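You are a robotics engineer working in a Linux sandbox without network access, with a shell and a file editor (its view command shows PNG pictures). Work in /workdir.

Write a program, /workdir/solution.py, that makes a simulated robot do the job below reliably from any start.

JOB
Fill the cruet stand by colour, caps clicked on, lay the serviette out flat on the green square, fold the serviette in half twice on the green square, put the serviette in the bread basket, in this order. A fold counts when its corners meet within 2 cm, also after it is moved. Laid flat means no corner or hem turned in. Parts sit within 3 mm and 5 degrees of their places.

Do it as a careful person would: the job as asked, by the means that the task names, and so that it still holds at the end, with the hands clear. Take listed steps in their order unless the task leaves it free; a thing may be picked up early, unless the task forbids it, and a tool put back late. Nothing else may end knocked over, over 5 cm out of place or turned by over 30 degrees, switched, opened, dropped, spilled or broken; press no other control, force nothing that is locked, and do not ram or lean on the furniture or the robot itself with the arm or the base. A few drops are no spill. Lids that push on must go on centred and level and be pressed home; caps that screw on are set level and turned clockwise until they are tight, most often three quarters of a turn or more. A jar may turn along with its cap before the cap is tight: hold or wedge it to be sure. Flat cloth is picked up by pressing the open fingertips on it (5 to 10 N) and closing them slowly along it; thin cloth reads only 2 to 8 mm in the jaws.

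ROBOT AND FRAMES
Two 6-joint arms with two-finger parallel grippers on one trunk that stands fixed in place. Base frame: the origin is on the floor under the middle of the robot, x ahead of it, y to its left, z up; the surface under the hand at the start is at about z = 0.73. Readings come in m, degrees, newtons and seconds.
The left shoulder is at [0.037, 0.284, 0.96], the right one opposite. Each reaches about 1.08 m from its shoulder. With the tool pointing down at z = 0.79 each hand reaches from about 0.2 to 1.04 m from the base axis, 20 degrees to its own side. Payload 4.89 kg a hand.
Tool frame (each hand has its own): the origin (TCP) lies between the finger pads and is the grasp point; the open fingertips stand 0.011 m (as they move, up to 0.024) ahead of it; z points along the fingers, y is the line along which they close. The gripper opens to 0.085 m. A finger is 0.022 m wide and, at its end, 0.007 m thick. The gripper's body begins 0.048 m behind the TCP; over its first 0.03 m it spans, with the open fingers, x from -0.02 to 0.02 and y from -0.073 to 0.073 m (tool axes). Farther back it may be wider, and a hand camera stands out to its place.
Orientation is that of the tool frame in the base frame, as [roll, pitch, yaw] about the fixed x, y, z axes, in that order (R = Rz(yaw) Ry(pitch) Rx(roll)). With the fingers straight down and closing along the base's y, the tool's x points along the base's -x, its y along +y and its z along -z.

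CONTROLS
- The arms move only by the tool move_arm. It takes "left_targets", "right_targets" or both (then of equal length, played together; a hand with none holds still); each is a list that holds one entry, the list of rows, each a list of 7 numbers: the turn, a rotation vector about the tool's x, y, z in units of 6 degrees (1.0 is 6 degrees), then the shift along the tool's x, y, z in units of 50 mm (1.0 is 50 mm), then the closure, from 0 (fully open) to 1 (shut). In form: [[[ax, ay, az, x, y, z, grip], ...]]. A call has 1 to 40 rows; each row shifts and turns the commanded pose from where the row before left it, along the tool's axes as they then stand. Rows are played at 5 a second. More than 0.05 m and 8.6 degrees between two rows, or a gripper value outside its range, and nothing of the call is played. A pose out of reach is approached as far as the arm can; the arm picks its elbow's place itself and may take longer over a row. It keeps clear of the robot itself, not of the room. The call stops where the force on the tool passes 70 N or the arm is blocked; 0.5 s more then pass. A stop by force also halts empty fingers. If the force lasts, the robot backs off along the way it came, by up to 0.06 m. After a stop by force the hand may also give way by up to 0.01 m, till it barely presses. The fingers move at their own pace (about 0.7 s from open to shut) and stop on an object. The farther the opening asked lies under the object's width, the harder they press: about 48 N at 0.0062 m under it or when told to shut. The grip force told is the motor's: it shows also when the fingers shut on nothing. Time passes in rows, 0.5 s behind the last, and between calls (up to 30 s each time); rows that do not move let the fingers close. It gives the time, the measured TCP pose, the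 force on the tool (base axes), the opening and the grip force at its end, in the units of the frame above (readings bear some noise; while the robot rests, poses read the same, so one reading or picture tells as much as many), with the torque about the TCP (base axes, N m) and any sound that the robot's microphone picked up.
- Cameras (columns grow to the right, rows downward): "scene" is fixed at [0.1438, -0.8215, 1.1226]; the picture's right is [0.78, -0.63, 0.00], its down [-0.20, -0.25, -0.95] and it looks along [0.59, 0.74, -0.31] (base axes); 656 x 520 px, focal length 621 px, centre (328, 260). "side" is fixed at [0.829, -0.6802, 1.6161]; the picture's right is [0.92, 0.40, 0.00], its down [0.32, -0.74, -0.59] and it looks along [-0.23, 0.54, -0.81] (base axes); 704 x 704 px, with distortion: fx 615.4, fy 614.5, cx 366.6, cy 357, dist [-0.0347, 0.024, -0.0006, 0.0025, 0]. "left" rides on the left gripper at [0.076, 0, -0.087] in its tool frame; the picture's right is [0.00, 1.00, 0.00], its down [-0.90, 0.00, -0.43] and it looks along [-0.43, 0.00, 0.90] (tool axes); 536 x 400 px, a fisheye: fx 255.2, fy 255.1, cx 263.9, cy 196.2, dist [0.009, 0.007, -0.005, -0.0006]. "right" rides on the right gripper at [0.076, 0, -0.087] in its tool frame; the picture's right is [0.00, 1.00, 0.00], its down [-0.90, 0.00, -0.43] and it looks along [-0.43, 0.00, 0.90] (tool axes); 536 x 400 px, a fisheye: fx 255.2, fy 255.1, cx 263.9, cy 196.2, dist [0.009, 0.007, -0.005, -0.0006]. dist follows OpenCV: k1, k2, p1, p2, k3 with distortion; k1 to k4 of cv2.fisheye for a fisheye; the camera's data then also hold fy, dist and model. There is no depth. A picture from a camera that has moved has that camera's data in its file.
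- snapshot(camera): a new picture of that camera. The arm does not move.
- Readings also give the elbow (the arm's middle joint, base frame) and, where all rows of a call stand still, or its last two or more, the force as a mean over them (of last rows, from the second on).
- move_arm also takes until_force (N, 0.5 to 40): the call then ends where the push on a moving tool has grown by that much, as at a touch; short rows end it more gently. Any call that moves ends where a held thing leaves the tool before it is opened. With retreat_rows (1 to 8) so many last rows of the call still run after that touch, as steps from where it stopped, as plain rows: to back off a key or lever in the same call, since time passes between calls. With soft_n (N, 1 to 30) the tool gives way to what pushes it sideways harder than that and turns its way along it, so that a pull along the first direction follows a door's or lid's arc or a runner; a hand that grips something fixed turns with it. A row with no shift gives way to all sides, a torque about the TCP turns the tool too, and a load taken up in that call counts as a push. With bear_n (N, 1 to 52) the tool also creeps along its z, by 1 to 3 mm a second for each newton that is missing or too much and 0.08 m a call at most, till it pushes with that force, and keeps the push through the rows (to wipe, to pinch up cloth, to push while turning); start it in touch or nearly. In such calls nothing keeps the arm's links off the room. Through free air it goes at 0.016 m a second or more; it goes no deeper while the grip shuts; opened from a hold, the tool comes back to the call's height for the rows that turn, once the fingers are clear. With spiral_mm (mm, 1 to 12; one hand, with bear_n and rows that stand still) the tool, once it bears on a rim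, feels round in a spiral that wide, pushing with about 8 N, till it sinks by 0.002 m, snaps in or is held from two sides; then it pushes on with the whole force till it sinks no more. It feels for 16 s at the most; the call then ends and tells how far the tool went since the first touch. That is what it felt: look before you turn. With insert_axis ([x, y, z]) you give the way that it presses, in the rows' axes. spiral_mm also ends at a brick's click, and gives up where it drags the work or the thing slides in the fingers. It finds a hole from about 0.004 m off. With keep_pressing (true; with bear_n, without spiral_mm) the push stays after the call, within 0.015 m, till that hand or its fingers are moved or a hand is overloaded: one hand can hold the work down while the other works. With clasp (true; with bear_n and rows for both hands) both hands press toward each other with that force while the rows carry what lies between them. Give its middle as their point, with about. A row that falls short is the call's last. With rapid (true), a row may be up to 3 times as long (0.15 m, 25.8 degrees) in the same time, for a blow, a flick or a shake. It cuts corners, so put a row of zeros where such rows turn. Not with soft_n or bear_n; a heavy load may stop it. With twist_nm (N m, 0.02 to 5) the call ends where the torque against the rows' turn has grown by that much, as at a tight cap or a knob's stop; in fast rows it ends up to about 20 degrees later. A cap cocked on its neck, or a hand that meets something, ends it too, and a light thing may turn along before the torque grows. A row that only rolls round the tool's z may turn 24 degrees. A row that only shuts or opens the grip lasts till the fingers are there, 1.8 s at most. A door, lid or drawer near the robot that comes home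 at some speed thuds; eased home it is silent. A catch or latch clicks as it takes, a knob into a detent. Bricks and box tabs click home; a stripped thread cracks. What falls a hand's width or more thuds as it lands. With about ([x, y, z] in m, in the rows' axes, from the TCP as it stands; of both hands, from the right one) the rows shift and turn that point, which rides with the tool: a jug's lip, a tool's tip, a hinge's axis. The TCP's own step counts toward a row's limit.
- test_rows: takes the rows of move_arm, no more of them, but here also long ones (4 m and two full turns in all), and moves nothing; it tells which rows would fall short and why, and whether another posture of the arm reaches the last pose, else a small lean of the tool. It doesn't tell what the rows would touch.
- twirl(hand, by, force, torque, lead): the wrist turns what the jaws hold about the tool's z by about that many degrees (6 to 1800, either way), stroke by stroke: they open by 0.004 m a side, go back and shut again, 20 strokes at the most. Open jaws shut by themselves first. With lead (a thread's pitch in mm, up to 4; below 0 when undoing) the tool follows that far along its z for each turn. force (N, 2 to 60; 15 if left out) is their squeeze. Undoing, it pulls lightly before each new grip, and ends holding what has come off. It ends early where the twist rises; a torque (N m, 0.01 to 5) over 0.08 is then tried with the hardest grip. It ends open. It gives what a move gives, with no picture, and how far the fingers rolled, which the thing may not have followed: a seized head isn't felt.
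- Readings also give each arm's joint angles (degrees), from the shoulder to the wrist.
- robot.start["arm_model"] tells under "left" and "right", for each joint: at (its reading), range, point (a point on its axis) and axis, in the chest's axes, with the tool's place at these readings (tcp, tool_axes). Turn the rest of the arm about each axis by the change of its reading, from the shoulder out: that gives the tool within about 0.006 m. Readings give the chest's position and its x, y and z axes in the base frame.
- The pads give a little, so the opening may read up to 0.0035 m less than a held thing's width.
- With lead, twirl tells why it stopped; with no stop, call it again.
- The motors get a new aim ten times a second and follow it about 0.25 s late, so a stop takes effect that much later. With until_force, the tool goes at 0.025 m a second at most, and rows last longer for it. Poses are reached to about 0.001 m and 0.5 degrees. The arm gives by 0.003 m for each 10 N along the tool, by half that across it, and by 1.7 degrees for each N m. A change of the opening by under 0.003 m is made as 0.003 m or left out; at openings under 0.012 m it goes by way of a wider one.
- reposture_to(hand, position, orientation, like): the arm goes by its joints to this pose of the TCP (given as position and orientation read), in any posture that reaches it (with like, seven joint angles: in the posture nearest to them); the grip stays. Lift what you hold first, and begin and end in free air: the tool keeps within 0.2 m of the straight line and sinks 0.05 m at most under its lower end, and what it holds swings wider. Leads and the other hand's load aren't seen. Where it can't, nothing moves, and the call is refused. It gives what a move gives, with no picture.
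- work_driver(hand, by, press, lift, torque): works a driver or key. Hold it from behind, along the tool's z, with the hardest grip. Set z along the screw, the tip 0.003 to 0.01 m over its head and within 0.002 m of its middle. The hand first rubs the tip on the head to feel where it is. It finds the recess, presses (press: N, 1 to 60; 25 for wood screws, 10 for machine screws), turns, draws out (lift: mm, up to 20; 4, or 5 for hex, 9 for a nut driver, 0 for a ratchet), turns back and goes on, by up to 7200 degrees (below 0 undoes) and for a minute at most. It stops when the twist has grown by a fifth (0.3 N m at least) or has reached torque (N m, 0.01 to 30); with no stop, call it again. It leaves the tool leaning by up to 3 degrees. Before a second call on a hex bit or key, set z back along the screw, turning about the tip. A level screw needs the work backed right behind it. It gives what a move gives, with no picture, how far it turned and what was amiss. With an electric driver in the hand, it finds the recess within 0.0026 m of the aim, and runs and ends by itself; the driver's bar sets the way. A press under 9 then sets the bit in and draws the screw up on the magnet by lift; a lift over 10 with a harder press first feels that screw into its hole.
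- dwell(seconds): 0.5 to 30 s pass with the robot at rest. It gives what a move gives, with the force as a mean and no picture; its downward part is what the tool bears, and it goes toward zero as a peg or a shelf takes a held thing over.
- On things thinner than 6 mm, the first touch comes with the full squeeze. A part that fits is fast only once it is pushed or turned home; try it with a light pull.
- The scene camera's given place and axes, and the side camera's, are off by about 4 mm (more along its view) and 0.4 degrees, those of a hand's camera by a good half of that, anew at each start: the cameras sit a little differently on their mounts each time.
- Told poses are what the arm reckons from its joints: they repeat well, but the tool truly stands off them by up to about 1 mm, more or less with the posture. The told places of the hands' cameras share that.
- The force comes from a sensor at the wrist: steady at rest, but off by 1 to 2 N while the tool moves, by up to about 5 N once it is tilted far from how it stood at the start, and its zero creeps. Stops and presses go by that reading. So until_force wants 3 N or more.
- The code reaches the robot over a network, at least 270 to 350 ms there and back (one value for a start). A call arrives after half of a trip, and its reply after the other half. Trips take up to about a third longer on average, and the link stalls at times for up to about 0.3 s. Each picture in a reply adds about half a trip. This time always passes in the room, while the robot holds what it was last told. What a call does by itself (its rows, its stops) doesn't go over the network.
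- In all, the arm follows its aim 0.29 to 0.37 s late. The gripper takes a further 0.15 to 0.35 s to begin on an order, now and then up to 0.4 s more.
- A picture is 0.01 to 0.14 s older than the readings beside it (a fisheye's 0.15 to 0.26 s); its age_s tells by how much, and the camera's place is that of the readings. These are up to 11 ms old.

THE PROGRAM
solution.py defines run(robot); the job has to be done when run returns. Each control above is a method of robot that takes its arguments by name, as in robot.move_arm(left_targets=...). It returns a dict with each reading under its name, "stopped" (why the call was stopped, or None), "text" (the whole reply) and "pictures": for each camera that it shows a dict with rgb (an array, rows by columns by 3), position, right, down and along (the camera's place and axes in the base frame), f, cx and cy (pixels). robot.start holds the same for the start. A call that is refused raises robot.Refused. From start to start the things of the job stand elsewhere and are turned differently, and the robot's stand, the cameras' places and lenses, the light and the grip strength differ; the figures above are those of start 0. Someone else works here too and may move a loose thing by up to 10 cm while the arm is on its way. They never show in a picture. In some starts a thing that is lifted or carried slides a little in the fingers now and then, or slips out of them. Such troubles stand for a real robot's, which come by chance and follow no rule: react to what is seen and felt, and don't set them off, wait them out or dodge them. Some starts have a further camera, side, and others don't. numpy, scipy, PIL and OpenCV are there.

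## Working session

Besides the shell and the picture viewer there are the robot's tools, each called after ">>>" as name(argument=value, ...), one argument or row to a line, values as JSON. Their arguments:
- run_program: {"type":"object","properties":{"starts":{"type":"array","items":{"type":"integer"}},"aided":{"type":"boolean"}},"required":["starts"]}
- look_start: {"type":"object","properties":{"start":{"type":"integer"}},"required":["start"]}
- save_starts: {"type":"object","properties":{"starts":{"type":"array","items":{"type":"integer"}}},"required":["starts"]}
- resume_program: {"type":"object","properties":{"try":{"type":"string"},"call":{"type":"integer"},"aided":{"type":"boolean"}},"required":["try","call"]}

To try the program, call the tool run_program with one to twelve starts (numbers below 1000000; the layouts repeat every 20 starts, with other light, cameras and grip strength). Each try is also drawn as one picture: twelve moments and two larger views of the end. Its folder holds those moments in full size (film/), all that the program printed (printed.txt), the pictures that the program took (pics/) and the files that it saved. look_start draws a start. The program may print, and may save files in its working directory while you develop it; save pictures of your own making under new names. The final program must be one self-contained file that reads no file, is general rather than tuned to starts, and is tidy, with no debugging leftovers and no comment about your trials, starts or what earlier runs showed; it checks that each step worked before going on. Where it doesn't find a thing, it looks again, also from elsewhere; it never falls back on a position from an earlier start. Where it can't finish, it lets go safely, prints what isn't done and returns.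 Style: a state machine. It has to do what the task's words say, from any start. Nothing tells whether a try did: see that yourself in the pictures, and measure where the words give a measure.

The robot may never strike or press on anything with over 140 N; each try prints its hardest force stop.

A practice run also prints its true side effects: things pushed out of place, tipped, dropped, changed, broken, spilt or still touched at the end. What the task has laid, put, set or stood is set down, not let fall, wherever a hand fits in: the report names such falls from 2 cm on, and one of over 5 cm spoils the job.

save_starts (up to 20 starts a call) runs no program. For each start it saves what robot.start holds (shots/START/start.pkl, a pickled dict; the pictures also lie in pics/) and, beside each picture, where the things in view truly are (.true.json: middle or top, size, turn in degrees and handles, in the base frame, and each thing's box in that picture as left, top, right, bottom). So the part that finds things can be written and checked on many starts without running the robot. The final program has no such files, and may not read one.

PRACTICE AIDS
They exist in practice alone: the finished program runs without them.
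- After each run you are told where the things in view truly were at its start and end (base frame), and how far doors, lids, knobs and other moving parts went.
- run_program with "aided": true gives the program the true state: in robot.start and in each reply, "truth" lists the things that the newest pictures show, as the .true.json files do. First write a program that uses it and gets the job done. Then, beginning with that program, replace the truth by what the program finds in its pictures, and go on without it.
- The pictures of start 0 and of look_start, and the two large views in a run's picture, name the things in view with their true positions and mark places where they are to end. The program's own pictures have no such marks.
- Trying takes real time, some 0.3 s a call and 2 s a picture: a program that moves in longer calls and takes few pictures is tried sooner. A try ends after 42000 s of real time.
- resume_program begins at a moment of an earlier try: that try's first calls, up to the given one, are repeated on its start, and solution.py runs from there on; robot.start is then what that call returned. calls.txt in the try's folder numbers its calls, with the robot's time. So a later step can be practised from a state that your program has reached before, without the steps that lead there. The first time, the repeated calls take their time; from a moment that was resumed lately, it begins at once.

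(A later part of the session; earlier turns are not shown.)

```bash
cd /workdir; ls; ls dev; cat dev/mk.sh; cat dev/p0_head.py; cat dev/p1_motion.py
```

```text
__pycache__
dev
log.txt
pics
runs
shots
solution.py
start0
base.py
cam.py
cd.py
chk.sh
data.py
e1.py
e10.py
e11.py
e12.py
e13.py
e14.py
e15.py
e16.py
e17.py
e2.py
e3.py
e4.py
e5.py
e6.py
e7.py
e8.py
e9.py
fake.py
fake2.py
lab.py
lab2.py
lab3.py
lab4.py
lab5.py
lab6.py
looks.py
mk.sh
mk5.sh
old2_p3.py
old2_p7.py
old3_p3.py
old_p1.py
old_p7.py
p0_head.py
p1_motion.py
p2_vision.py
p3_cloth_vision.py
p4_green.py
p5a_parts.py
p7_cloth.py
p7_old.py
p8_job.py
replay.py
show.py
signed.py
spy.py
sumry.py
t_corner.py
t_fold.py
v9.py
variants.py
#!/bin/bash
cd /workdir; cat dev/p0_head.py dev/p1_motion.py dev/p2_vision.py dev/p3_cloth_vision.py dev/p4_green.py dev/p7_cloth.py dev/p8_job.py dev/spy.py "$@" > solution.py
import itertools
from dataclasses import dataclass, replace

import cv2
import numpy as np
from scipy import ndimage
from scipy.optimize import least_squares
from scipy.spatial.transform import Rotation

TABLE = 0.73
HANDS = ("left", "right")
SIGN = {"left": 1, "right": -1}
UP = np.array([0.0, 0.0, 1.0])


class Stuck(Exception):
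    """A step that can't be finished."""


def unit(v):
    v = np.asarray(v, float)
    return v / max(np.linalg.norm(v), 1e-9)


def heading(degrees):
    return np.array([np.cos(np.radians(degrees)), np.sin(np.radians(degrees))])


def bearing(v):
    return float(np.degrees(np.arctan2(v[1], v[0])))


def wrap(degrees, period=360.0):
    return (degrees + period / 2) % period - period / 2


def across(v):
    """The vector turned a quarter turn anticlockwise."""
    return np.array([-v[1], v[0]])


def at(xy, z):
    return np.array([xy[0], xy[1], z], float)


def other(hand):
    return "right" if hand == "left" else "left"


def gap(a, b):
    return float(np.linalg.norm(np.asarray(a)[:2] - np.asarray(b)[:2]))


# ---------------------------------------------------------------- arms

FULL_OPEN = 0.085
SHUT_TIP = 0.024            # the shut fingertips stand this far ahead of the TCP
LINK = 0.057                # the fingers swing on links this long
ARM_REACH = 0.805           # shoulder to first wrist joint, elbow a little bent
TRAVEL = TABLE + 0.15       # fingertips at this height pass over everything on the table
OUT_OF_REACH = "out of reach"
GIVE = 0.00045              # m that the aim lies beyond the tool for each N of push


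@dataclass(frozen=True)
class Pose:
    """A hand's pose: fingers down, turned by yaw, then pointing lean degrees towards x and y."""
    p: np.ndarray
    yaw: float = 0.0
    lean: tuple = (0.0, 0.0)
    opening: float = FULL_OPEN

    @property
    def axes(self):
        tilt = Rotation.from_rotvec([self.lean[1], -self.lean[0], 0], degrees=True)
        return (tilt * Rotation.from_euler("yz", [180, self.yaw], degrees=True)).as_matrix()

    @property
    def ahead(self):
        """How far the fingertips stand ahead of the TCP."""
        return SHUT_TIP - LINK + np.sqrt(LINK ** 2 - max(self.opening / 2 - 0.005, 0) ** 2)

    @property
    def tip(self):
        """The point midway between the fingertips, at the height of their lowest edge."""
        axes = self.axes
        return self.p + self.ahead * axes[:, 2] - (0.011 * abs(axes[2, 0]) + (self.opening / 2 + 0.007) * abs(axes[2, 1])) * UP

    def tip_at(self, point):
        return replace(self, p=self.p + point - self.tip)

    def shifted(self, by):
        return replace(self, p=self.p + by)

    def raised(self, by):
        return self.shifted(by * UP)

    def to(self, xy, z):
        return replace(self, p=at(xy, z))

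    def opened(self, opening):
        return replace(self, opening=opening)

    def spread(self, opening):
        """Another opening, with the fingertips kept at their height."""
        return self.opened(opening).tip_at(self.tip)

    def blend(self, other, s):
        mix = lambda a, b: np.asarray(a) * (1 - s) + np.asarray(b) * s
        return Pose(mix(self.p, other.p), float(mix(self.yaw, other.yaw)),
                    tuple(mix(self.lean, other.lean)), float(mix(self.opening, other.opening)))


class Arms:
    """Keeps the commanded poses and turns waypoints into rows."""

    def __init__(self, robot):
        self.robot = robot
        self.reply = robot.start
        chest = np.array(robot.start["chest position"])
        self.base = {h: chest + robot.start["arm_model"][h]["point"][0] for h in HANDS}
        self.aim = {}
        for h in HANDS:
            holding = robot.start[h + "_grip_force"] > 5
            self.aim[h] = Pose(np.zeros(3), opening=0.0 if holding else min(self.width(h), FULL_OPEN))
            self.aim[h] = self.measured(h)

    def width(self, hand):
        return self.reply[hand + "_grip_width"]

    def force(self, hand):
        return np.array(self.reply[hand + "_ft_force"])

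    def measured(self, hand):
        axes = Rotation.from_euler("xyz", self.reply[hand + "_orientation"], degrees=True).as_matrix()
        lean = unit(axes[:2, 2]) * np.degrees(np.arccos(np.clip(-axes[2, 2], -1, 1)))
        upright = Rotation.from_rotvec([-lean[1], lean[0], 0], degrees=True).as_matrix() @ axes
        aim = self.aim[hand]
        yaw = aim.yaw + wrap(bearing(-upright[:2, 0]) - aim.yaw)
        return Pose(np.array(self.reply[hand + "_position"]), yaw, tuple(lean), aim.opening)

    def wrist(self, hand, pose):
        """The arm's bearing, its first wrist joint and that joint's distance from the shoulder."""
        z = pose.axes[:, 2]
        centre = pose.p - 0.242 * z - self.base[hand]
        side = 1 if hand == "left" else -1
        turn = bearing(centre) + side * np.degrees(np.arcsin(min(0.134 / np.hypot(*centre[:2]), 1)))
        out = at(heading(turn), 0)
        radial = out @ centre * out + centre[2] * UP - 0.1 * unit(-z[2] * out + z @ out * UP)
        return turn, self.base[hand] + radial, float(np.linalg.norm(radial))

    def reaches(self, hand, pose):
        turn, _, stretch = self.wrist(hand, pose)
        return 0.2 < stretch < ARM_REACH and abs(pose.yaw - turn) < 160

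    def within_reach(self, hand, pose, way=None):
        """The pose with the least added lean (along way, else away from the base) that the arm reaches."""
        way = unit((pose.p - self.base[hand])[:2] if way is None else way)
        for extra in range(0, 46, 2):
            leaning = replace(pose, lean=tuple(np.array(pose.lean) + extra * way)).tip_at(pose.tip)
            if self.wrist(hand, leaning)[2] < ARM_REACH:
                break
        return leaning

    def paths(self, legs, step, turn, rows=1):
        """For each hand the poses, row by row, that lead through its waypoints in step with the other's."""
        legs = {h: list(v) if isinstance(v, (list, tuple)) else [v] for h, v in legs.items()}
        paths = {h: [self.aim[h]] for h in legs}
        for i in range(max(map(len, legs.values()))):
            ends = {h: (paths[h][-1], v[min(i, len(v) - 1)]) for h, v in legs.items()}
            count = max(max(rows, np.linalg.norm(b.p - a.p) / step, np.hypot(b.yaw - a.yaw, gap(b.lean, a.lean)) / turn)
                        for a, b in ends.values())
            count = int(np.ceil(count - 1e-6))
            for h, (a, b) in ends.items():
                paths[h] += [a.blend(b, (k + 1) / count) for k in range(count)]
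        return paths

    def targets(self, paths):
        return {h + "_targets": [[self.row(a, b) for a, b in zip(path, path[1:])]] for h, path in paths.items()}

    def can_go(self, legs):
        """Whether the arms get through these waypoints without meeting their limits or the robot."""
        for step in np.arange(0.04, 0.5, 0.02):
            paths = self.paths(legs, step, 300 * step)
            if all(len(path) <= 41 for path in paths.values()):
                break
        return "fall short" not in self.robot.test_rows(**self.targets(paths))["text"]

    def move(self, legs, step=0.045, rows=1, **options):
        """Moves each hand in legs through its pose or list of poses; returns why it stopped, or None."""
        paths = self.paths(legs, step, 8.0, rows)
        while True:
            pieces = {h: path[:41] for h, path in paths.items()}
            self.reply = self.robot.move_arm(**self.targets(pieces), **options)
            for h, path in pieces.items():
                self.settle(h, path, options)
            rest = {h: path[41:] for h, path in paths.items()}
            if self.reply["stopped"] or not any(rest.values()):
                return self.reply["stopped"] or (OUT_OF_REACH if OUT_OF_REACH in self.reply["text"] else None)
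            paths = self.paths(rest, 0.049, 8.5)

    @staticmethod
    def row(a, b):
        turn = Rotation.from_matrix(a.axes.T @ b.axes).as_rotvec(degrees=True) / 6
        shift = a.axes.T @ (b.p - a.p) / 0.05
        return [*map(float, turn), *map(float, shift), float(np.clip(1 - b.opening / FULL_OPEN, 0, 1))]

    def settle(self, hand, path, options):
        """Works out where the commanded pose lies after a call."""
        aim = self.aim[hand] = path[-1]
        now = self.measured(hand)
        if self.reply["stopped"]:
            nearest = min(reversed(path), key=lambda pose: np.linalg.norm(pose.p - now.p))
            self.aim[hand] = now.opened(nearest.opening)
        elif f"{hand} hand {OUT_OF_REACH}" in self.reply["text"]:
            self.aim[hand] = now
        elif "bear_n" in options:
            z = aim.axes[:, 2]
            self.aim[hand] = aim.shifted(((now.p - aim.p) @ z - GIVE * (self.force(hand) @ z)) * z)
        elif np.linalg.norm(self.force(hand)) < 3:
            askew = np.hypot(now.yaw - aim.yaw, gap(now.lean, aim.lean)) > 0.5
            self.aim[hand] = now if askew else replace(aim, p=now.p)

    def heard(self):
        return str(self.reply.get("heard") or "")

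    def rise(self, hands, by, step=0.03):
        return self.move({h: self.within_reach(h, self.aim[h].raised(by)) for h in hands}, step)

    def over(self, hand, pose):
        """The waypoints that lead up, across above everything on the table, and down to the pose."""
        return [self.within_reach(hand, end.raised(max(TRAVEL - end.tip[2], 0))) for end in (self.aim[hand], pose)] + [pose]

    def parked(self, hand):
        side = 1 if hand == "left" else -1
        return Pose(at(self.base[hand][:2] + [0.42, 0.12 + 0.08 * side], TABLE + 0.33), -45.0 * side, opening=0.04)

    def park(self, hand):
        if np.linalg.norm(self.aim[hand].p - self.parked(hand).p) > 0.02:
            self.move({hand: self.over(hand, self.parked(hand))})
```

```bash
cd /workdir; cat dev/p2_vision.py; cat dev/p5a_parts.py; cat dev/e17.py; cat dev/cd.py
```

```text
# ---------------------------------------------------------------- pictures

CAMERA_AT = np.array([0.076, 0.0, -0.087])      # a hand's camera in its tool frame
CLEAR_ROWS = 222                                # rows below this show the hand's own fingers


class View:
    """One picture from a hand's fisheye camera; mount is a correction of the camera's told place."""

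    def __init__(self, picture, mount=np.zeros(6)):
        self.picture = picture
        self.rgb = np.ascontiguousarray(picture["rgb"])
        told = np.array([picture[k] for k in ("right", "down", "along")], float).T
        told = Rotation.from_matrix(told).as_matrix()
        self.axes = told @ Rotation.from_rotvec(mount[:3]).as_matrix()
        self.eye = np.array(picture["position"], float) + told @ mount[3:]
        self.focal = np.array([picture["f"], picture["fy"]])
        self.middle = np.array([picture["cx"], picture["cy"]])

    def bent(self, angle):
        k, square = self.picture["dist"], angle * angle
        return angle * (1 + square * (k[0] + square * (k[1] + square * (k[2] + square * k[3]))))

    def pixels(self, points):
        local = (points - self.eye) @ self.axes
        off = np.maximum(np.hypot(local[..., 0], local[..., 1]), 1e-9)
        return local[..., :2] * (self.bent(np.arctan2(off, local[..., 2])) / off)[..., None] * self.focal + self.middle

    def points(self, pixels, z):
        """Where the rays through the pixels meet the level z."""
        flat = (pixels - self.middle) / self.focal
        off = np.maximum(np.linalg.norm(flat, axis=-1), 1e-9)
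        angle = off
        for _ in range(4):
            angle = angle + off - self.bent(angle)
        rays = np.concatenate([flat * (np.sin(angle) / off)[..., None], np.cos(angle)[..., None]], -1) @ self.axes.T
        return self.eye[:2] + rays[..., :2] * ((z - self.eye[2]) / rays[..., 2])[..., None]


def tones(rgb):
    """Log green over red, log blue over green and log green."""
    level = np.log(rgb + 4.0)
    return np.stack([level[..., 1] - level[..., 0], level[..., 2] - level[..., 1], level[..., 1]], -1)


class Plan:
    """A view redrawn as a map of one level; its tones are taken relative to the table's wood."""

    def __init__(self, view, centre, half, z=TABLE + 0.001, cell=0.001):
        count = int(2 * half / cell)
        self.view, self.cell, self.origin = view, cell, np.asarray(centre[:2]) - cell * (count - 1) / 2
        self.xy = self.origin + cell * np.moveaxis(np.indices((count, count)), 0, -1)
        uv = view.pixels(np.dstack([self.xy, np.full((count, count), z)])).astype(np.float32)
        self.rgb = cv2.remap(view.rgb, uv[..., 0], uv[..., 1], cv2.INTER_CUBIC).astype(np.float32)
        self.seen = (uv[..., 1] > 2) & (uv[..., 1] < CLEAR_ROWS) & (np.linalg.norm(uv - view.middle, axis=-1) < 245)
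        tone = tones(cv2.GaussianBlur(self.rgb, (0, 0), 0.0012 / cell)) - self.wood(view)
        self.green, self.blue, self.light = np.moveaxis(tone, -1, 0)

    @staticmethod
    def wood(view):
        tone = tones(cv2.blur(view.rgb[:CLEAR_ROWS], (3, 3))[::2, ::2].astype(np.float32)).reshape(-1, 3)
        like = tone[(tone[:, 0] > -0.38) & (tone[:, 0] < -0.13) & (tone[:, 1] > -0.52) & (tone[:, 1] < -0.13)
                    & (tone[:, 2] > 4.0)]
        return np.median(like, 0) if len(like) > 200 else np.array([-0.24, -0.32, 4.9])

    def sample(self, layer, points):
        cells = (np.asarray(points) - self.origin) / self.cell
        return ndimage.map_coordinates(layer.astype(np.float32), np.moveaxis(np.atleast_2d(cells), -1, 0), order=1)

    def tidy(self, mask, close, thin):
        disc = lambda size: cv2.getStructuringElement(cv2.MORPH_ELLIPSE, (int(size / self.cell) | 1,) * 2)
        mask = cv2.morphologyEx((mask & self.seen).astype(np.uint8), cv2.MORPH_CLOSE, disc(close))
        return cv2.morphologyEx(mask, cv2.MORPH_OPEN, disc(thin)) > 0

    @staticmethod
    def best_patch(mask, weight):
        labels, count = ndimage.label(mask)
        if not count:
            return mask
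        return ndimage.binary_fill_holes(labels == 1 + np.argmax(ndimage.sum(weight, labels, range(1, count + 1))))

    def outline(self, mask):
        """The edge of a patch, anticlockwise, with a point to each millimetre."""
        edge = max(cv2.findContours(mask.astype(np.uint8), cv2.RETR_EXTERNAL, cv2.CHAIN_APPROX_NONE)[0], key=len)
        edge = ndimage.gaussian_filter1d(edge[:, 0, ::-1] * self.cell + self.origin, 1.0, axis=0, mode="wrap")
        if np.sum(edge[:, 0] * np.roll(edge[:, 1], -1) - edge[:, 1] * np.roll(edge[:, 0], -1)) < 0:
            edge = edge[::-1]
        run = np.r_[0, np.cumsum(np.linalg.norm(np.diff(edge, axis=0), axis=1))]
        return np.stack([np.interp(np.arange(0, run[-1], 0.001), run, edge[:, k]) for k in (0, 1)], -1)


class Eyes:
    """Takes pictures with the hands' cameras and learns how each truly sits on its hand."""

    def __init__(self, arms):
        self.arms = arms
        self.mount = {h: np.zeros(6) for h in HANDS}

    def take(self, hand):
        return View(self.arms.robot.snapshot(camera=hand)["pictures"][hand], self.mount[hand])

    def viewpoint(self, hand, xy, height, yaw=0.0):
        """The pose whose picture has xy amid its clear part, from as straight above as the arm reaches."""
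        way = unit(xy - self.arms.base[hand][:2])
        for slant in range(0, 41, 2):
            pose = Pose(np.zeros(3), yaw, tuple(slant * way - 7 * heading(yaw)))
            back, up = height * heading(90 - slant)
            pose = pose.shifted(at(xy - back * way, TABLE + up) - pose.axes @ CAMERA_AT)
            if self.arms.wrist(hand, pose)[2] < ARM_REACH:
                break
        return pose

    def look(self, hand, xy, height, yaw=0.0):
        arms, pose = self.arms, self.viewpoint(hand, xy, height, yaw)
        arms.park(other(hand))
        arms.move({hand: arms.over(hand, pose) + [pose]})
        return self.take(hand)

    def calibrate(self, hand, sightings, misfit, guess):
        """Fits the camera's mount and a landmark's figures to (view, pixels, label) sightings of that landmark."""
        def residuals(x):
            errors = [misfit(x[6:], View(view.picture, x[:6]), pixels, label).ravel() for view, pixels, label in sightings]
            return np.concatenate([e / (0.0003 * np.sqrt(len(e))) for e in errors] + [x[:3] / 0.005, x[3:6] / 0.003])

        fit = least_squares(residuals, np.r_[self.mount[hand], guess], x_scale=0.001, loss="soft_l1")
        self.mount[hand] = fit.x[:6]
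        return fit.x[6:]


# ---------------------------------------------------------------- the cruets, their caps and their stand

KINDS = ("oil", "vinegar", "salt", "pepper")
HOLES = dict(zip(KINDS, (-0.093, -0.027, 0.036, 0.096)))    # along the stand from its middle
STAND = (0.256, 0.068)
STAND_TOP, SEAT = 0.024, 0.008      # heights of the stand's top and of its holes' floors
CAP_OVERLAP = 0.009                 # a cap that is home reaches so far down the neck


@dataclass(frozen=True)
class Part:
    """A cruet or a cap: its radii at heights over its foot, and the TCP's height over the foot when it is held."""
    kind: str
    name: str
    profile: tuple
    grip: float

    @property
    def radius(self):
        return self.profile[0][0]

    @property
    def height(self):
        return self.profile[-1][1]

    def __str__(self):
        return f"{self.kind} {self.name}"


TALL = ((0.02, 0), (0.02, 0.068), (0.009, 0.09), (0.009, 0.1)), 0.064
SHORT = ((0.017, 0), (0.017, 0.04), (0.012, 0.045), (0.012, 0.055)), 0.046
CRUETS = {kind: Part(kind, "cruet", *shape) for kind, shape in zip(KINDS, (TALL, TALL, SHORT, SHORT))}
CAPS = {kind: Part(kind, "cap", ((radius, 0), (radius, 0.018)), 0.0275) for kind, radius in zip(KINDS, (0.013, 0.013, 0.016, 0.016))}


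import json
H='right'
def posts(places,stand,but=None):
    out=[(*stand.point(u,0),0.036,STAND_TOP) for u in np.linspace(-0.1,0.1,9)]
    for part,(x,y,foot) in places.items():
        if part!=but: out+=[(x,y,r,foot+h+(0.012 if h==0.068 else 0)) for r,h in part.profile[1::2]]
    return np.array(out)
def clearance(P,xy,z,yaw,opening):
    local=(P[:,:2]-xy)@np.array([-heading(yaw),heading(yaw+90)]).T; best=1
    for cx,hx,hy,low in((0,0.011,opening/2+0.01,-0.024),(0,0.015,opening/2+0.025,0.012),(0,0.02,0.073,0.045),(0,0.04,0.073,0.075),(0.06,0.035,0.018,0.066)):
        d=np.linalg.norm((np.abs(local-[cx,0])-[hx,hy]).clip(0),axis=1)-P[:,2]; best=min(best,d[P[:,3]>z+low-0.004].min(initial=1))
    return best
def clear_height(P,a,b,radius):
    s=np.clip((P[:,:2]-a)@(b-a)/max((b-a)@(b-a),1e-9),0,1); d=np.linalg.norm(P[:,:2]-a-s[:,None]*(b-a),axis=1)-P[:,2]
    return P[d<radius+0.02,3].max(initial=0)+0.012
def cruets(r,arms,eyes):
    T=r.truth; shown=[]
    def pic(tag,part=None):
        v=eyes.take(H); shown.append(dict(n=r.n,tag=tag,part=str(part),truth={k:{a:t[a] for a in('centre','yaw','tilt','foot_top_z') if a in t} for k,t in T.items() if 'cruet' in k or 'cap' in k},fresh=[t['name'] for t in r.last.get('truth') or []])); json.dump(shown,open('shown.json','w'))
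    def view(xy,height,yaw,tag,part=None):
        p=eyes.viewpoint(H,np.array(xy),height,yaw); arms.move({H:arms.over(H,p)+[p]}); pic(tag,part)
    def above(xy,height,yaw,tag,part=None):
        p=Pose(np.zeros(3),yaw,opening=0.06); p=p.shifted(at(xy,TABLE+height)-p.axes@CAMERA_AT); p=p.shifted(at(0.008*-heading(yaw),0)); arms.move({H:arms.over(H,p)+[p]}); pic(tag,part)
    getstand=lambda:Square(T['cruet stand']['centre'][:2],T['cruet stand']['yaw'],STAND)
    g=np.array(T['green square']['top'][:2]) if 'green square' in T else np.array([0.65,0.25])
    arms.park('left'); view(g+[-0.1,-0.62],0.40,0,'over'); st=getstand()
    for h,y in((0.24,0),(0.22,90),(0.30,0),(0.22,-90)): view(st.centre,h,y,'stand')
    parts=list(CRUETS.values())+list(CAPS.values()); get=lambda:{p:(*T[str(p)]['centre'][:2],T[str(p)]['foot_top_z'][0]-TABLE) for p in parts if str(p) in T}
    first=get()
    for part in parts:
        places=get(); st=getstand(); P=posts(places,st,part); xy=np.array(places[part][:2]); op=2*part.radius+0.016; yaw2=wrap(st.turn)
        yaw=max(np.arange(-120,121,10),key=lambda y:min(clearance(P,xy,part.grip,y,op),0.015)-abs(y-yaw2)*2e-5); cl=clearance(P,xy,part.grip,yaw,op)
        above(xy,0.255,yaw,'above',part); xy=np.array(get()[part][:2])
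        if part in first and gap(xy,first[part])>0.004: say('MOVED',part,np.round(xy-first[part][:2],3),'now' if gap(xy,places[part])>0.004 else 'earlier'); above(xy,0.255,yaw,'above',part)
        if T[str(part)]['tilt']>20: say('LYING',part,T[str(part)]); continue
        grip=Pose(at(xy,TABLE+part.grip),yaw,opening=op)
        arms.move({H:[grip.to(xy,arms.aim[H].p[2]),grip.raised(part.height-part.grip+0.035)]}); pic('pre',part)
        if gap(get()[part],xy)>0.004: say('MOVED late',part,np.round(np.array(get()[part][:2])-xy,3)); xy=np.array(get()[part][:2]); above(xy,0.255,yaw,'above',part); grip=grip.to(xy,grip.p[2]); arms.move({H:[grip.to(xy,arms.aim[H].p[2]),grip.raised(part.height-part.grip+0.035)]})
        if arms.move({H:grip},0.01,until_force=8): say('HIT',part,arms.aim[H].p,cl); arms.rise([H],0.1); continue
        arms.move({H:grip.opened(0)}); w=arms.width(H); grip=grip.opened(0)
        goal=lambda:(getstand().point(HOLES[part.kind],0) if part.name=='cruet' else np.array(T[part.kind+' cruet']['centre'][:2]))
        rim=STAND_TOP if part.name=='cruet' else SEAT+CRUETS[part.kind].height; seat=SEAT if part.name=='cruet' else rim-CAP_OVERLAP
        hover=goal()+0.066*heading(st.turn); z=max(clear_height(P,xy,hover,part.radius),rim+0.012); z2=max(clear_height(P,hover,hover,0.0),rim+0.012)
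        held=lambda q,foot,y=yaw2:Pose(at(q,TABLE+foot+part.grip),y,opening=0)
        s1=arms.move({H:[held(xy,z,yaw),held(hover,z),held(hover,z2),held(hover,z2)]},0.03); pic('hover',part); t=T[str(part)]; now=arms.measured(H).p
        off=np.round((np.array([*t['centre'][:2],t['foot_top_z'][0]+part.grip])-now)*1e3); 
        if s1 or abs(arms.width(H)-w)>0.002 or abs(off).max()>2 or t['tilt']>1: say('SLIP',part,s1,arms.width(H),off,t['tilt'],t['foot_top_z'],arms.heard())
        if arms.width(H)<0.01: arms.move({H:arms.aim[H].opened(op).raised(0.05)}); view(xy*0.5+hover*0.5,0.3,0,'lost',part); say('   ',T[str(part)]); continue
        q=goal(); arms.move({H:[held(q,z2),held(q,rim+0.005)]},0.02); pic('rim',part)
        arms.move({H:held(q,seat-0.004)},0.003,until_force=5); z3=arms.measured(H).p[2]-TABLE-part.grip-seat; sp=''
        if z3>0.006: arms.move({H:arms.aim[H]},rows=3,bear_n=10,spiral_mm=4); sp='spiral %.4f'%(arms.measured(H).p[2]-TABLE-part.grip-seat)
        if part.name=='cap': arms.move({H:arms.aim[H]},rows=8,bear_n=30); sp+=' %s %.4f'%(arms.heard(),arms.measured(H).p[2]-TABLE-part.grip-seat)
        arms.aim[H]=arms.measured(H); arms.move({H:arms.aim[H].opened(op)}); arms.rise([H],0.035 if part.name=='cap' else 0.07)
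        if part.name=='cap':
            tip=Pose(np.zeros(3),yaw2,opening=0).tip_at(at(q,TABLE+seat+0.018)); arms.move({H:tip.raised(0.012)}); arms.move({H:tip.raised(-0.004)},0.003,until_force=5); sp+=' top %.4f'%(arms.measured(H).p[2]-tip.p[2])
            arms.move({H:arms.aim[H]},rows=6,bear_n=50); sp+=' %s %.4f'%(arms.heard(),arms.measured(H).p[2]-tip.p[2]); arms.rise([H],0.03)
        above(q,0.255,yaw2,'after',part); t=T[str(part)]
        log('DONE',part,'cl %.3f yaw %d z %.3f w %.4f contact %.4f'%(cl,yaw,z,w,z3),sp,np.round((t['centre'][:2]-q)*1e3),t['foot_top_z'],t['tilt'])
    view(getstand().centre,0.3,0,'end')
_dry=run
def run(robot):
    r=Spy(robot); job=Job(r); cruets(r,job.arms,job.eyes); _dry(r,job)
import sys,json,glob; sys.path.insert(0,'/workdir/dev'); sys.path.insert(0,'/workdir')
from cam import *
STARTS=[120,121,122,123,124,125,126,129,131,133,136,138]
def data(s,run='030'):
    d=f'/workdir/runs/{run}_start{s}'; sh=json.load(open(d+'/shown.json')); pics=[f for f in sorted(glob.glob(d+'/pics/*.png')) if not f.split('/')[-1].startswith('000')]
    for e,f in zip(sh,pics): e['file']=f
    return sh
```

```bash
cd /workdir; cat dev/p4_green.py; cat dev/p8_job.py; cat dev/cam.py; cat dev/spy.py
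```

```text
# ---------------------------------------------------------------- finding the green square and the basket

BASKET = 0.2                # the side of the basket's rim
RIM = TABLE + 0.04


class Square:
    """A level rectangle: its middle, its turn and its sides along and across that turn."""

    def __init__(self, centre, turn, size):
        self.centre, self.turn, self.size = np.array(centre, float), float(turn), np.array(size, float)
        self.axes = np.array([heading(turn), heading(turn + 90)])

    @classmethod
    def around(cls, points):
        centre, size, turn = cv2.minAreaRect(np.float32(points * 1000))
        size = size if abs(wrap(turn, 180)) < 45 else size[::-1]
        return cls(np.array(centre) / 1000, wrap(turn, 90), np.array(size) / 1000)

    def facing(self, turn):
        """The same rectangle, described from the one of its four turns that is nearest to this."""
        quarters = round((turn - self.turn) / 90)
        return Square(self.centre, self.turn + 90 * quarters, np.roll(self.size, quarters))

    def point(self, along, aside):
        return self.centre + np.array([along, aside]) @ self.axes

    def local(self, points):
        return (points - self.centre) @ self.axes.T

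    def outside(self, points):
        """How far points lie outside the rectangle; below zero inside it."""
        return (np.abs(self.local(points)) - self.size / 2).max(-1)


def green_patch(plan):
    like = (plan.green > 0.34) & (plan.green < 0.75) & (plan.blue > -0.08) & (plan.blue < 0.36)
    mask = plan.tidy(like, 0.006, 0.02)
    return plan.best_patch(mask, mask)


def green_edges(view, square):
    """The pixels at which the square's green gives way to wood."""
    plan = Plan(view, square.centre, 0.3, TABLE)
    steps, found = np.arange(-0.014, 0.0141, 0.0005), []
    for quarter in range(4):
        out = heading(square.turn + 90 * quarter)
        for aside in np.linspace(-0.43, 0.43, 24) * square.size.mean():
            line = square.centre + aside * across(out) + (square.size[quarter % 2] / 2 + steps)[:, None] * out
            tone = plan.sample(plan.green, line)
            inner, outer = tone[:8].mean(), tone[-8:].mean()
            if plan.sample(plan.seen, line).min() > 0.5 and inner > 0.34 and abs(outer) < 0.07:
                red = plan.sample(plan.rgb[..., 0], line)
                share = np.clip((red - red[-8:].mean()) / (red[:8].mean() - red[-8:].mean()), -0.2, 1.2)
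                rough = int(np.clip(np.sum(tone > (inner + outer) / 2), 10, len(steps) - 10))
                found.append(line[0] + out * 0.0005 * (rough - 10.5 + share[rough - 10:rough + 10].sum()))
    return view.pixels(np.c_[np.reshape(found, (-1, 2)), np.full(len(found), TABLE)])


def wood_before(view, square):
    """How far the table reaches on from the square's middle towards the robot."""
    plan = Plan(view, square.centre, 0.4, TABLE, 0.002)
    runs = square.size[0] / 2 + np.arange(0.008, 0.2, 0.001)
    lines = np.array([[square.point(-run, aside) for run in runs] for aside in np.linspace(-0.1, 0.1, 21)])
    wood = (np.abs(plan.sample(plan.green, lines)) < 0.08) & (np.abs(plan.sample(plan.blue, lines)) < 0.12)
    return runs[np.argmin(wood.mean(0) > 0.5)]


def basket_in(view, around):
    """The square patch of wicker, a little yellower than the table, that is the basket; or None."""
    plan = Plan(view, around, 0.4, RIM, 0.004)
    blue, green = (cv2.GaussianBlur(tone, (0, 0), 1.2) for tone in (plan.blue, plan.green))
    wicker = np.float32(np.clip((green - blue - 0.03) / 0.05, 0, 1) * (green - blue < 0.24) * (np.abs(green) < 0.1) * plan.seen)
    offsets = plan.cell * (np.moveaxis(np.indices((81, 81)), 0, -1) - 40)
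    best, found = 0.6, None
    for turn in np.arange(-45, 45, 1.5):
        outside = Square((0, 0), turn, (BASKET, BASKET)).outside(offsets)
        inner, border = np.float32(outside < -0.004), np.float32((outside > 0) & (outside < 0.02))
        score = cv2.filter2D(wicker, -1, inner / inner.sum() - border / border.sum(), borderType=cv2.BORDER_CONSTANT)
        if score.max() > best:
            best, found = score.max(), Square(plan.xy.reshape(-1, 2)[score.argmax()], turn, (BASKET, BASKET))
    return found

# ---------------------------------------------------------------- the job

MOST_CLOTH_LOOKS = 75


class Job:
    """The state machine: each state does one thing and returns the next state, or None at the end."""

    def __init__(self, robot):
        self.arms = Arms(robot)
        self.eyes = Eyes(self.arms)
        self.bench = Bench(self.arms, self.eyes)
        self.spreader, self.folder = Spreader(self.bench), Folder(self.bench)
        self.cloth = None
        self.looks = 0
        self.layers = 0         # 1 once the cloth lay flat on the green square, then 2 and 4

    def survey(self):
        self.bench.find_green()
        self.bench.feel_edge()
        return self.check_cloth

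    def look_at_cloth(self):
        self.looks += 1
        if self.looks > MOST_CLOTH_LOOKS:
            raise Stuck("the serviette didn't come right")
        self.cloth = self.bench.look(CLOSE_HEIGHT if self.layers == 4 else LOOK_HEIGHT)
        return self.cloth

    def check_cloth(self):
        """Looks at the cloth and picks the step that it is ready for."""
        bench, folder, cloth = self.bench, self.folder, self.look_at_cloth()
        if self.layers == 2 and cloth.folded(4):
            self.layers = 4
            bench.find_basket()
        if self.layers == 4 and folder.keeps_shape(cloth):
            if bench.in_basket(cloth):
                return None
            if bench.hand_for(cloth.centre) == "left":
                return self.corners_to_edge if folder.loose_corner(cloth) is None else self.put_in_basket
        if self.layers in (1, 2) and cloth.folded(2):
            self.layers = 2
            return self.turn_half if abs(folder.askew(cloth)) > 25 else self.bring_to_edge
        if cloth.flat(0.008 + 0.0005 * min(self.spreader.steps.count("square up"), 8)) and bench.on_green(cloth):
            self.layers = 1
            return self.bring_to_edge
        if self.layers:
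            self.layers = 0
            self.spreader.start_afresh()
        return self.spread

    def spread(self):
        self.spreader.step(self.cloth)
        return self.check_cloth

    def turn_half(self):
        self.folder.turn_half(self.cloth)
        return self.check_cloth

    def bring_to_edge(self):
        self.folder.to_edge(self.cloth, self.layers)
        return self.fold if self.folder.hangs_well(self.look_at_cloth(), self.layers) else self.draw_back

    def draw_back(self):
        if self.bench.overhangs(self.cloth):
            self.folder.draw_back(self.cloth)
        return self.check_cloth

    def fold(self):
        try:
            self.folder.fold(self.cloth, self.layers)
        except Slipped:
            self.look_at_cloth()
            return self.draw_back
        return self.check_cloth

    def corners_to_edge(self):
        self.folder.corners_to_edge(self.cloth)
        return self.check_cloth

    def put_in_basket(self):
        try:
            self.folder.into_basket(self.folder.loose_corner(self.cloth))
        except Slipped:
            self.spreader.set_down()
        return self.check_cloth


import numpy as np, cv2, json, glob, pickle
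def project(p,P):
    P=np.asarray(P,float); d=P-np.asarray(p['position'])
    x=d@np.asarray(p['right']); y=d@np.asarray(p['down']); z=d@np.asarray(p['along'])
    fx=p['f']; fy=p.get('fy',fx); m=p.get('model')
    if m=='fisheye':
        k=p['dist']; r=np.hypot(x,y); th=np.arctan2(r,z); t2=th*th
        s=th*(1+t2*(k[0]+t2*(k[1]+t2*(k[2]+t2*k[3]))))/np.maximum(r,1e-12)
        u,v=x*s,y*s
    else:
        u,v=x/z,y/z
        if m=='radial':
            k1,k2,p1,p2,k3=p['dist']; r2=u*u+v*v; g=1+r2*(k1+r2*(k2+r2*k3))
            u,v=u*g+2*p1*u*v+p2*(r2+2*u*u), v*g+p1*(r2+2*v*v)+2*p2*u*v
    return np.stack([fx*u+p['cx'],fy*v+p['cy']],-1)
def ortho(p,c,half,res,z):
    n=int(2*half/res); a=(np.arange(n)-(n-1)/2)*res
    X,Y=np.meshgrid(c[0]+a,c[1]+a,indexing='ij')
    uv=project(p,np.stack([X,Y,np.full_like(X,z)],-1)).astype(np.float32)
    return cv2.remap(p['rgb'],uv[...,0],uv[...,1],cv2.INTER_CUBIC)
def truth(s):
    T={}
    for f in glob.glob(f'/workdir/shots/{s}/pics/*.true.json'):
        for t in json.load(open(f))['things']: T[t['name']]=t
    return T
def start(s): return pickle.load(open(f'/workdir/shots/{s}/start.pkl','rb'))
def grid(ims,cols):
    h=max(i.shape[0] for i in ims); w=max(i.shape[1] for i in ims)
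    ims=[cv2.copyMakeBorder(i,0,h-i.shape[0],0,w-i.shape[1],0) for i in ims]
    while len(ims)%cols: ims.append(np.zeros_like(ims[0]))
    return np.vstack([np.hstack(ims[i:i+cols]) for i in range(0,len(ims),cols)])
def loadpic(f):
    p=json.load(open(f[:-4]+'.json')); p['rgb']=cv2.imread(f)[:,:,::-1].copy(); return p
import time
LOG=open('log.txt','w')
def log(*a): print(*a,file=LOG,flush=True)
def say(*a): print(*a,flush=True); log(*a)
class Spy:
    """Development wrapper: logs every call and keeps the newest truth."""
    def __init__(s,robot):
        s.r=robot; s.start=robot.start; s.Refused=robot.Refused; s.n=0; s.truth={}; s.note(robot.start); s.t0=time.time(); s.clock=robot.start['clock']
    def note(s,rep):
        for t in rep.get('truth') or []: s.truth[t['name']]=t
    def __getattr__(s,name):
        def f(**k):
            rep=getattr(s.r,name)(**k); s.last=rep; s.n+=1; s.note(rep); c=rep.get('clock',s.clock)
            opts={a:b for a,b in k.items() if not a.endswith('_targets')}
            st=(rep.get('stopped') or '').replace('the force on the tool changed by as much as was asked; the commanded pose now lies on the row\'s line, as far along as the tool got','touch')
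            log(f"#{s.n} t{time.time()-s.t0:.0f} c{c:.1f} {name if name!='move_arm' else 'mv'} {opts or ''} {st}",
              *[f"{h[0].upper()}{rep[h+'_position']} F{rep[h+'_ft_force']} w{rep[h+'_grip_width']}" for h in('left','right') if h+'_targets' in k and h+'_position' in rep],
              *[l for l in rep['text'].split('\n') if not l.startswith(('clock','left_','right_','left joints','right joints','chest','stopped','taken'))])
            s.clock=c
            return rep
        return f
```

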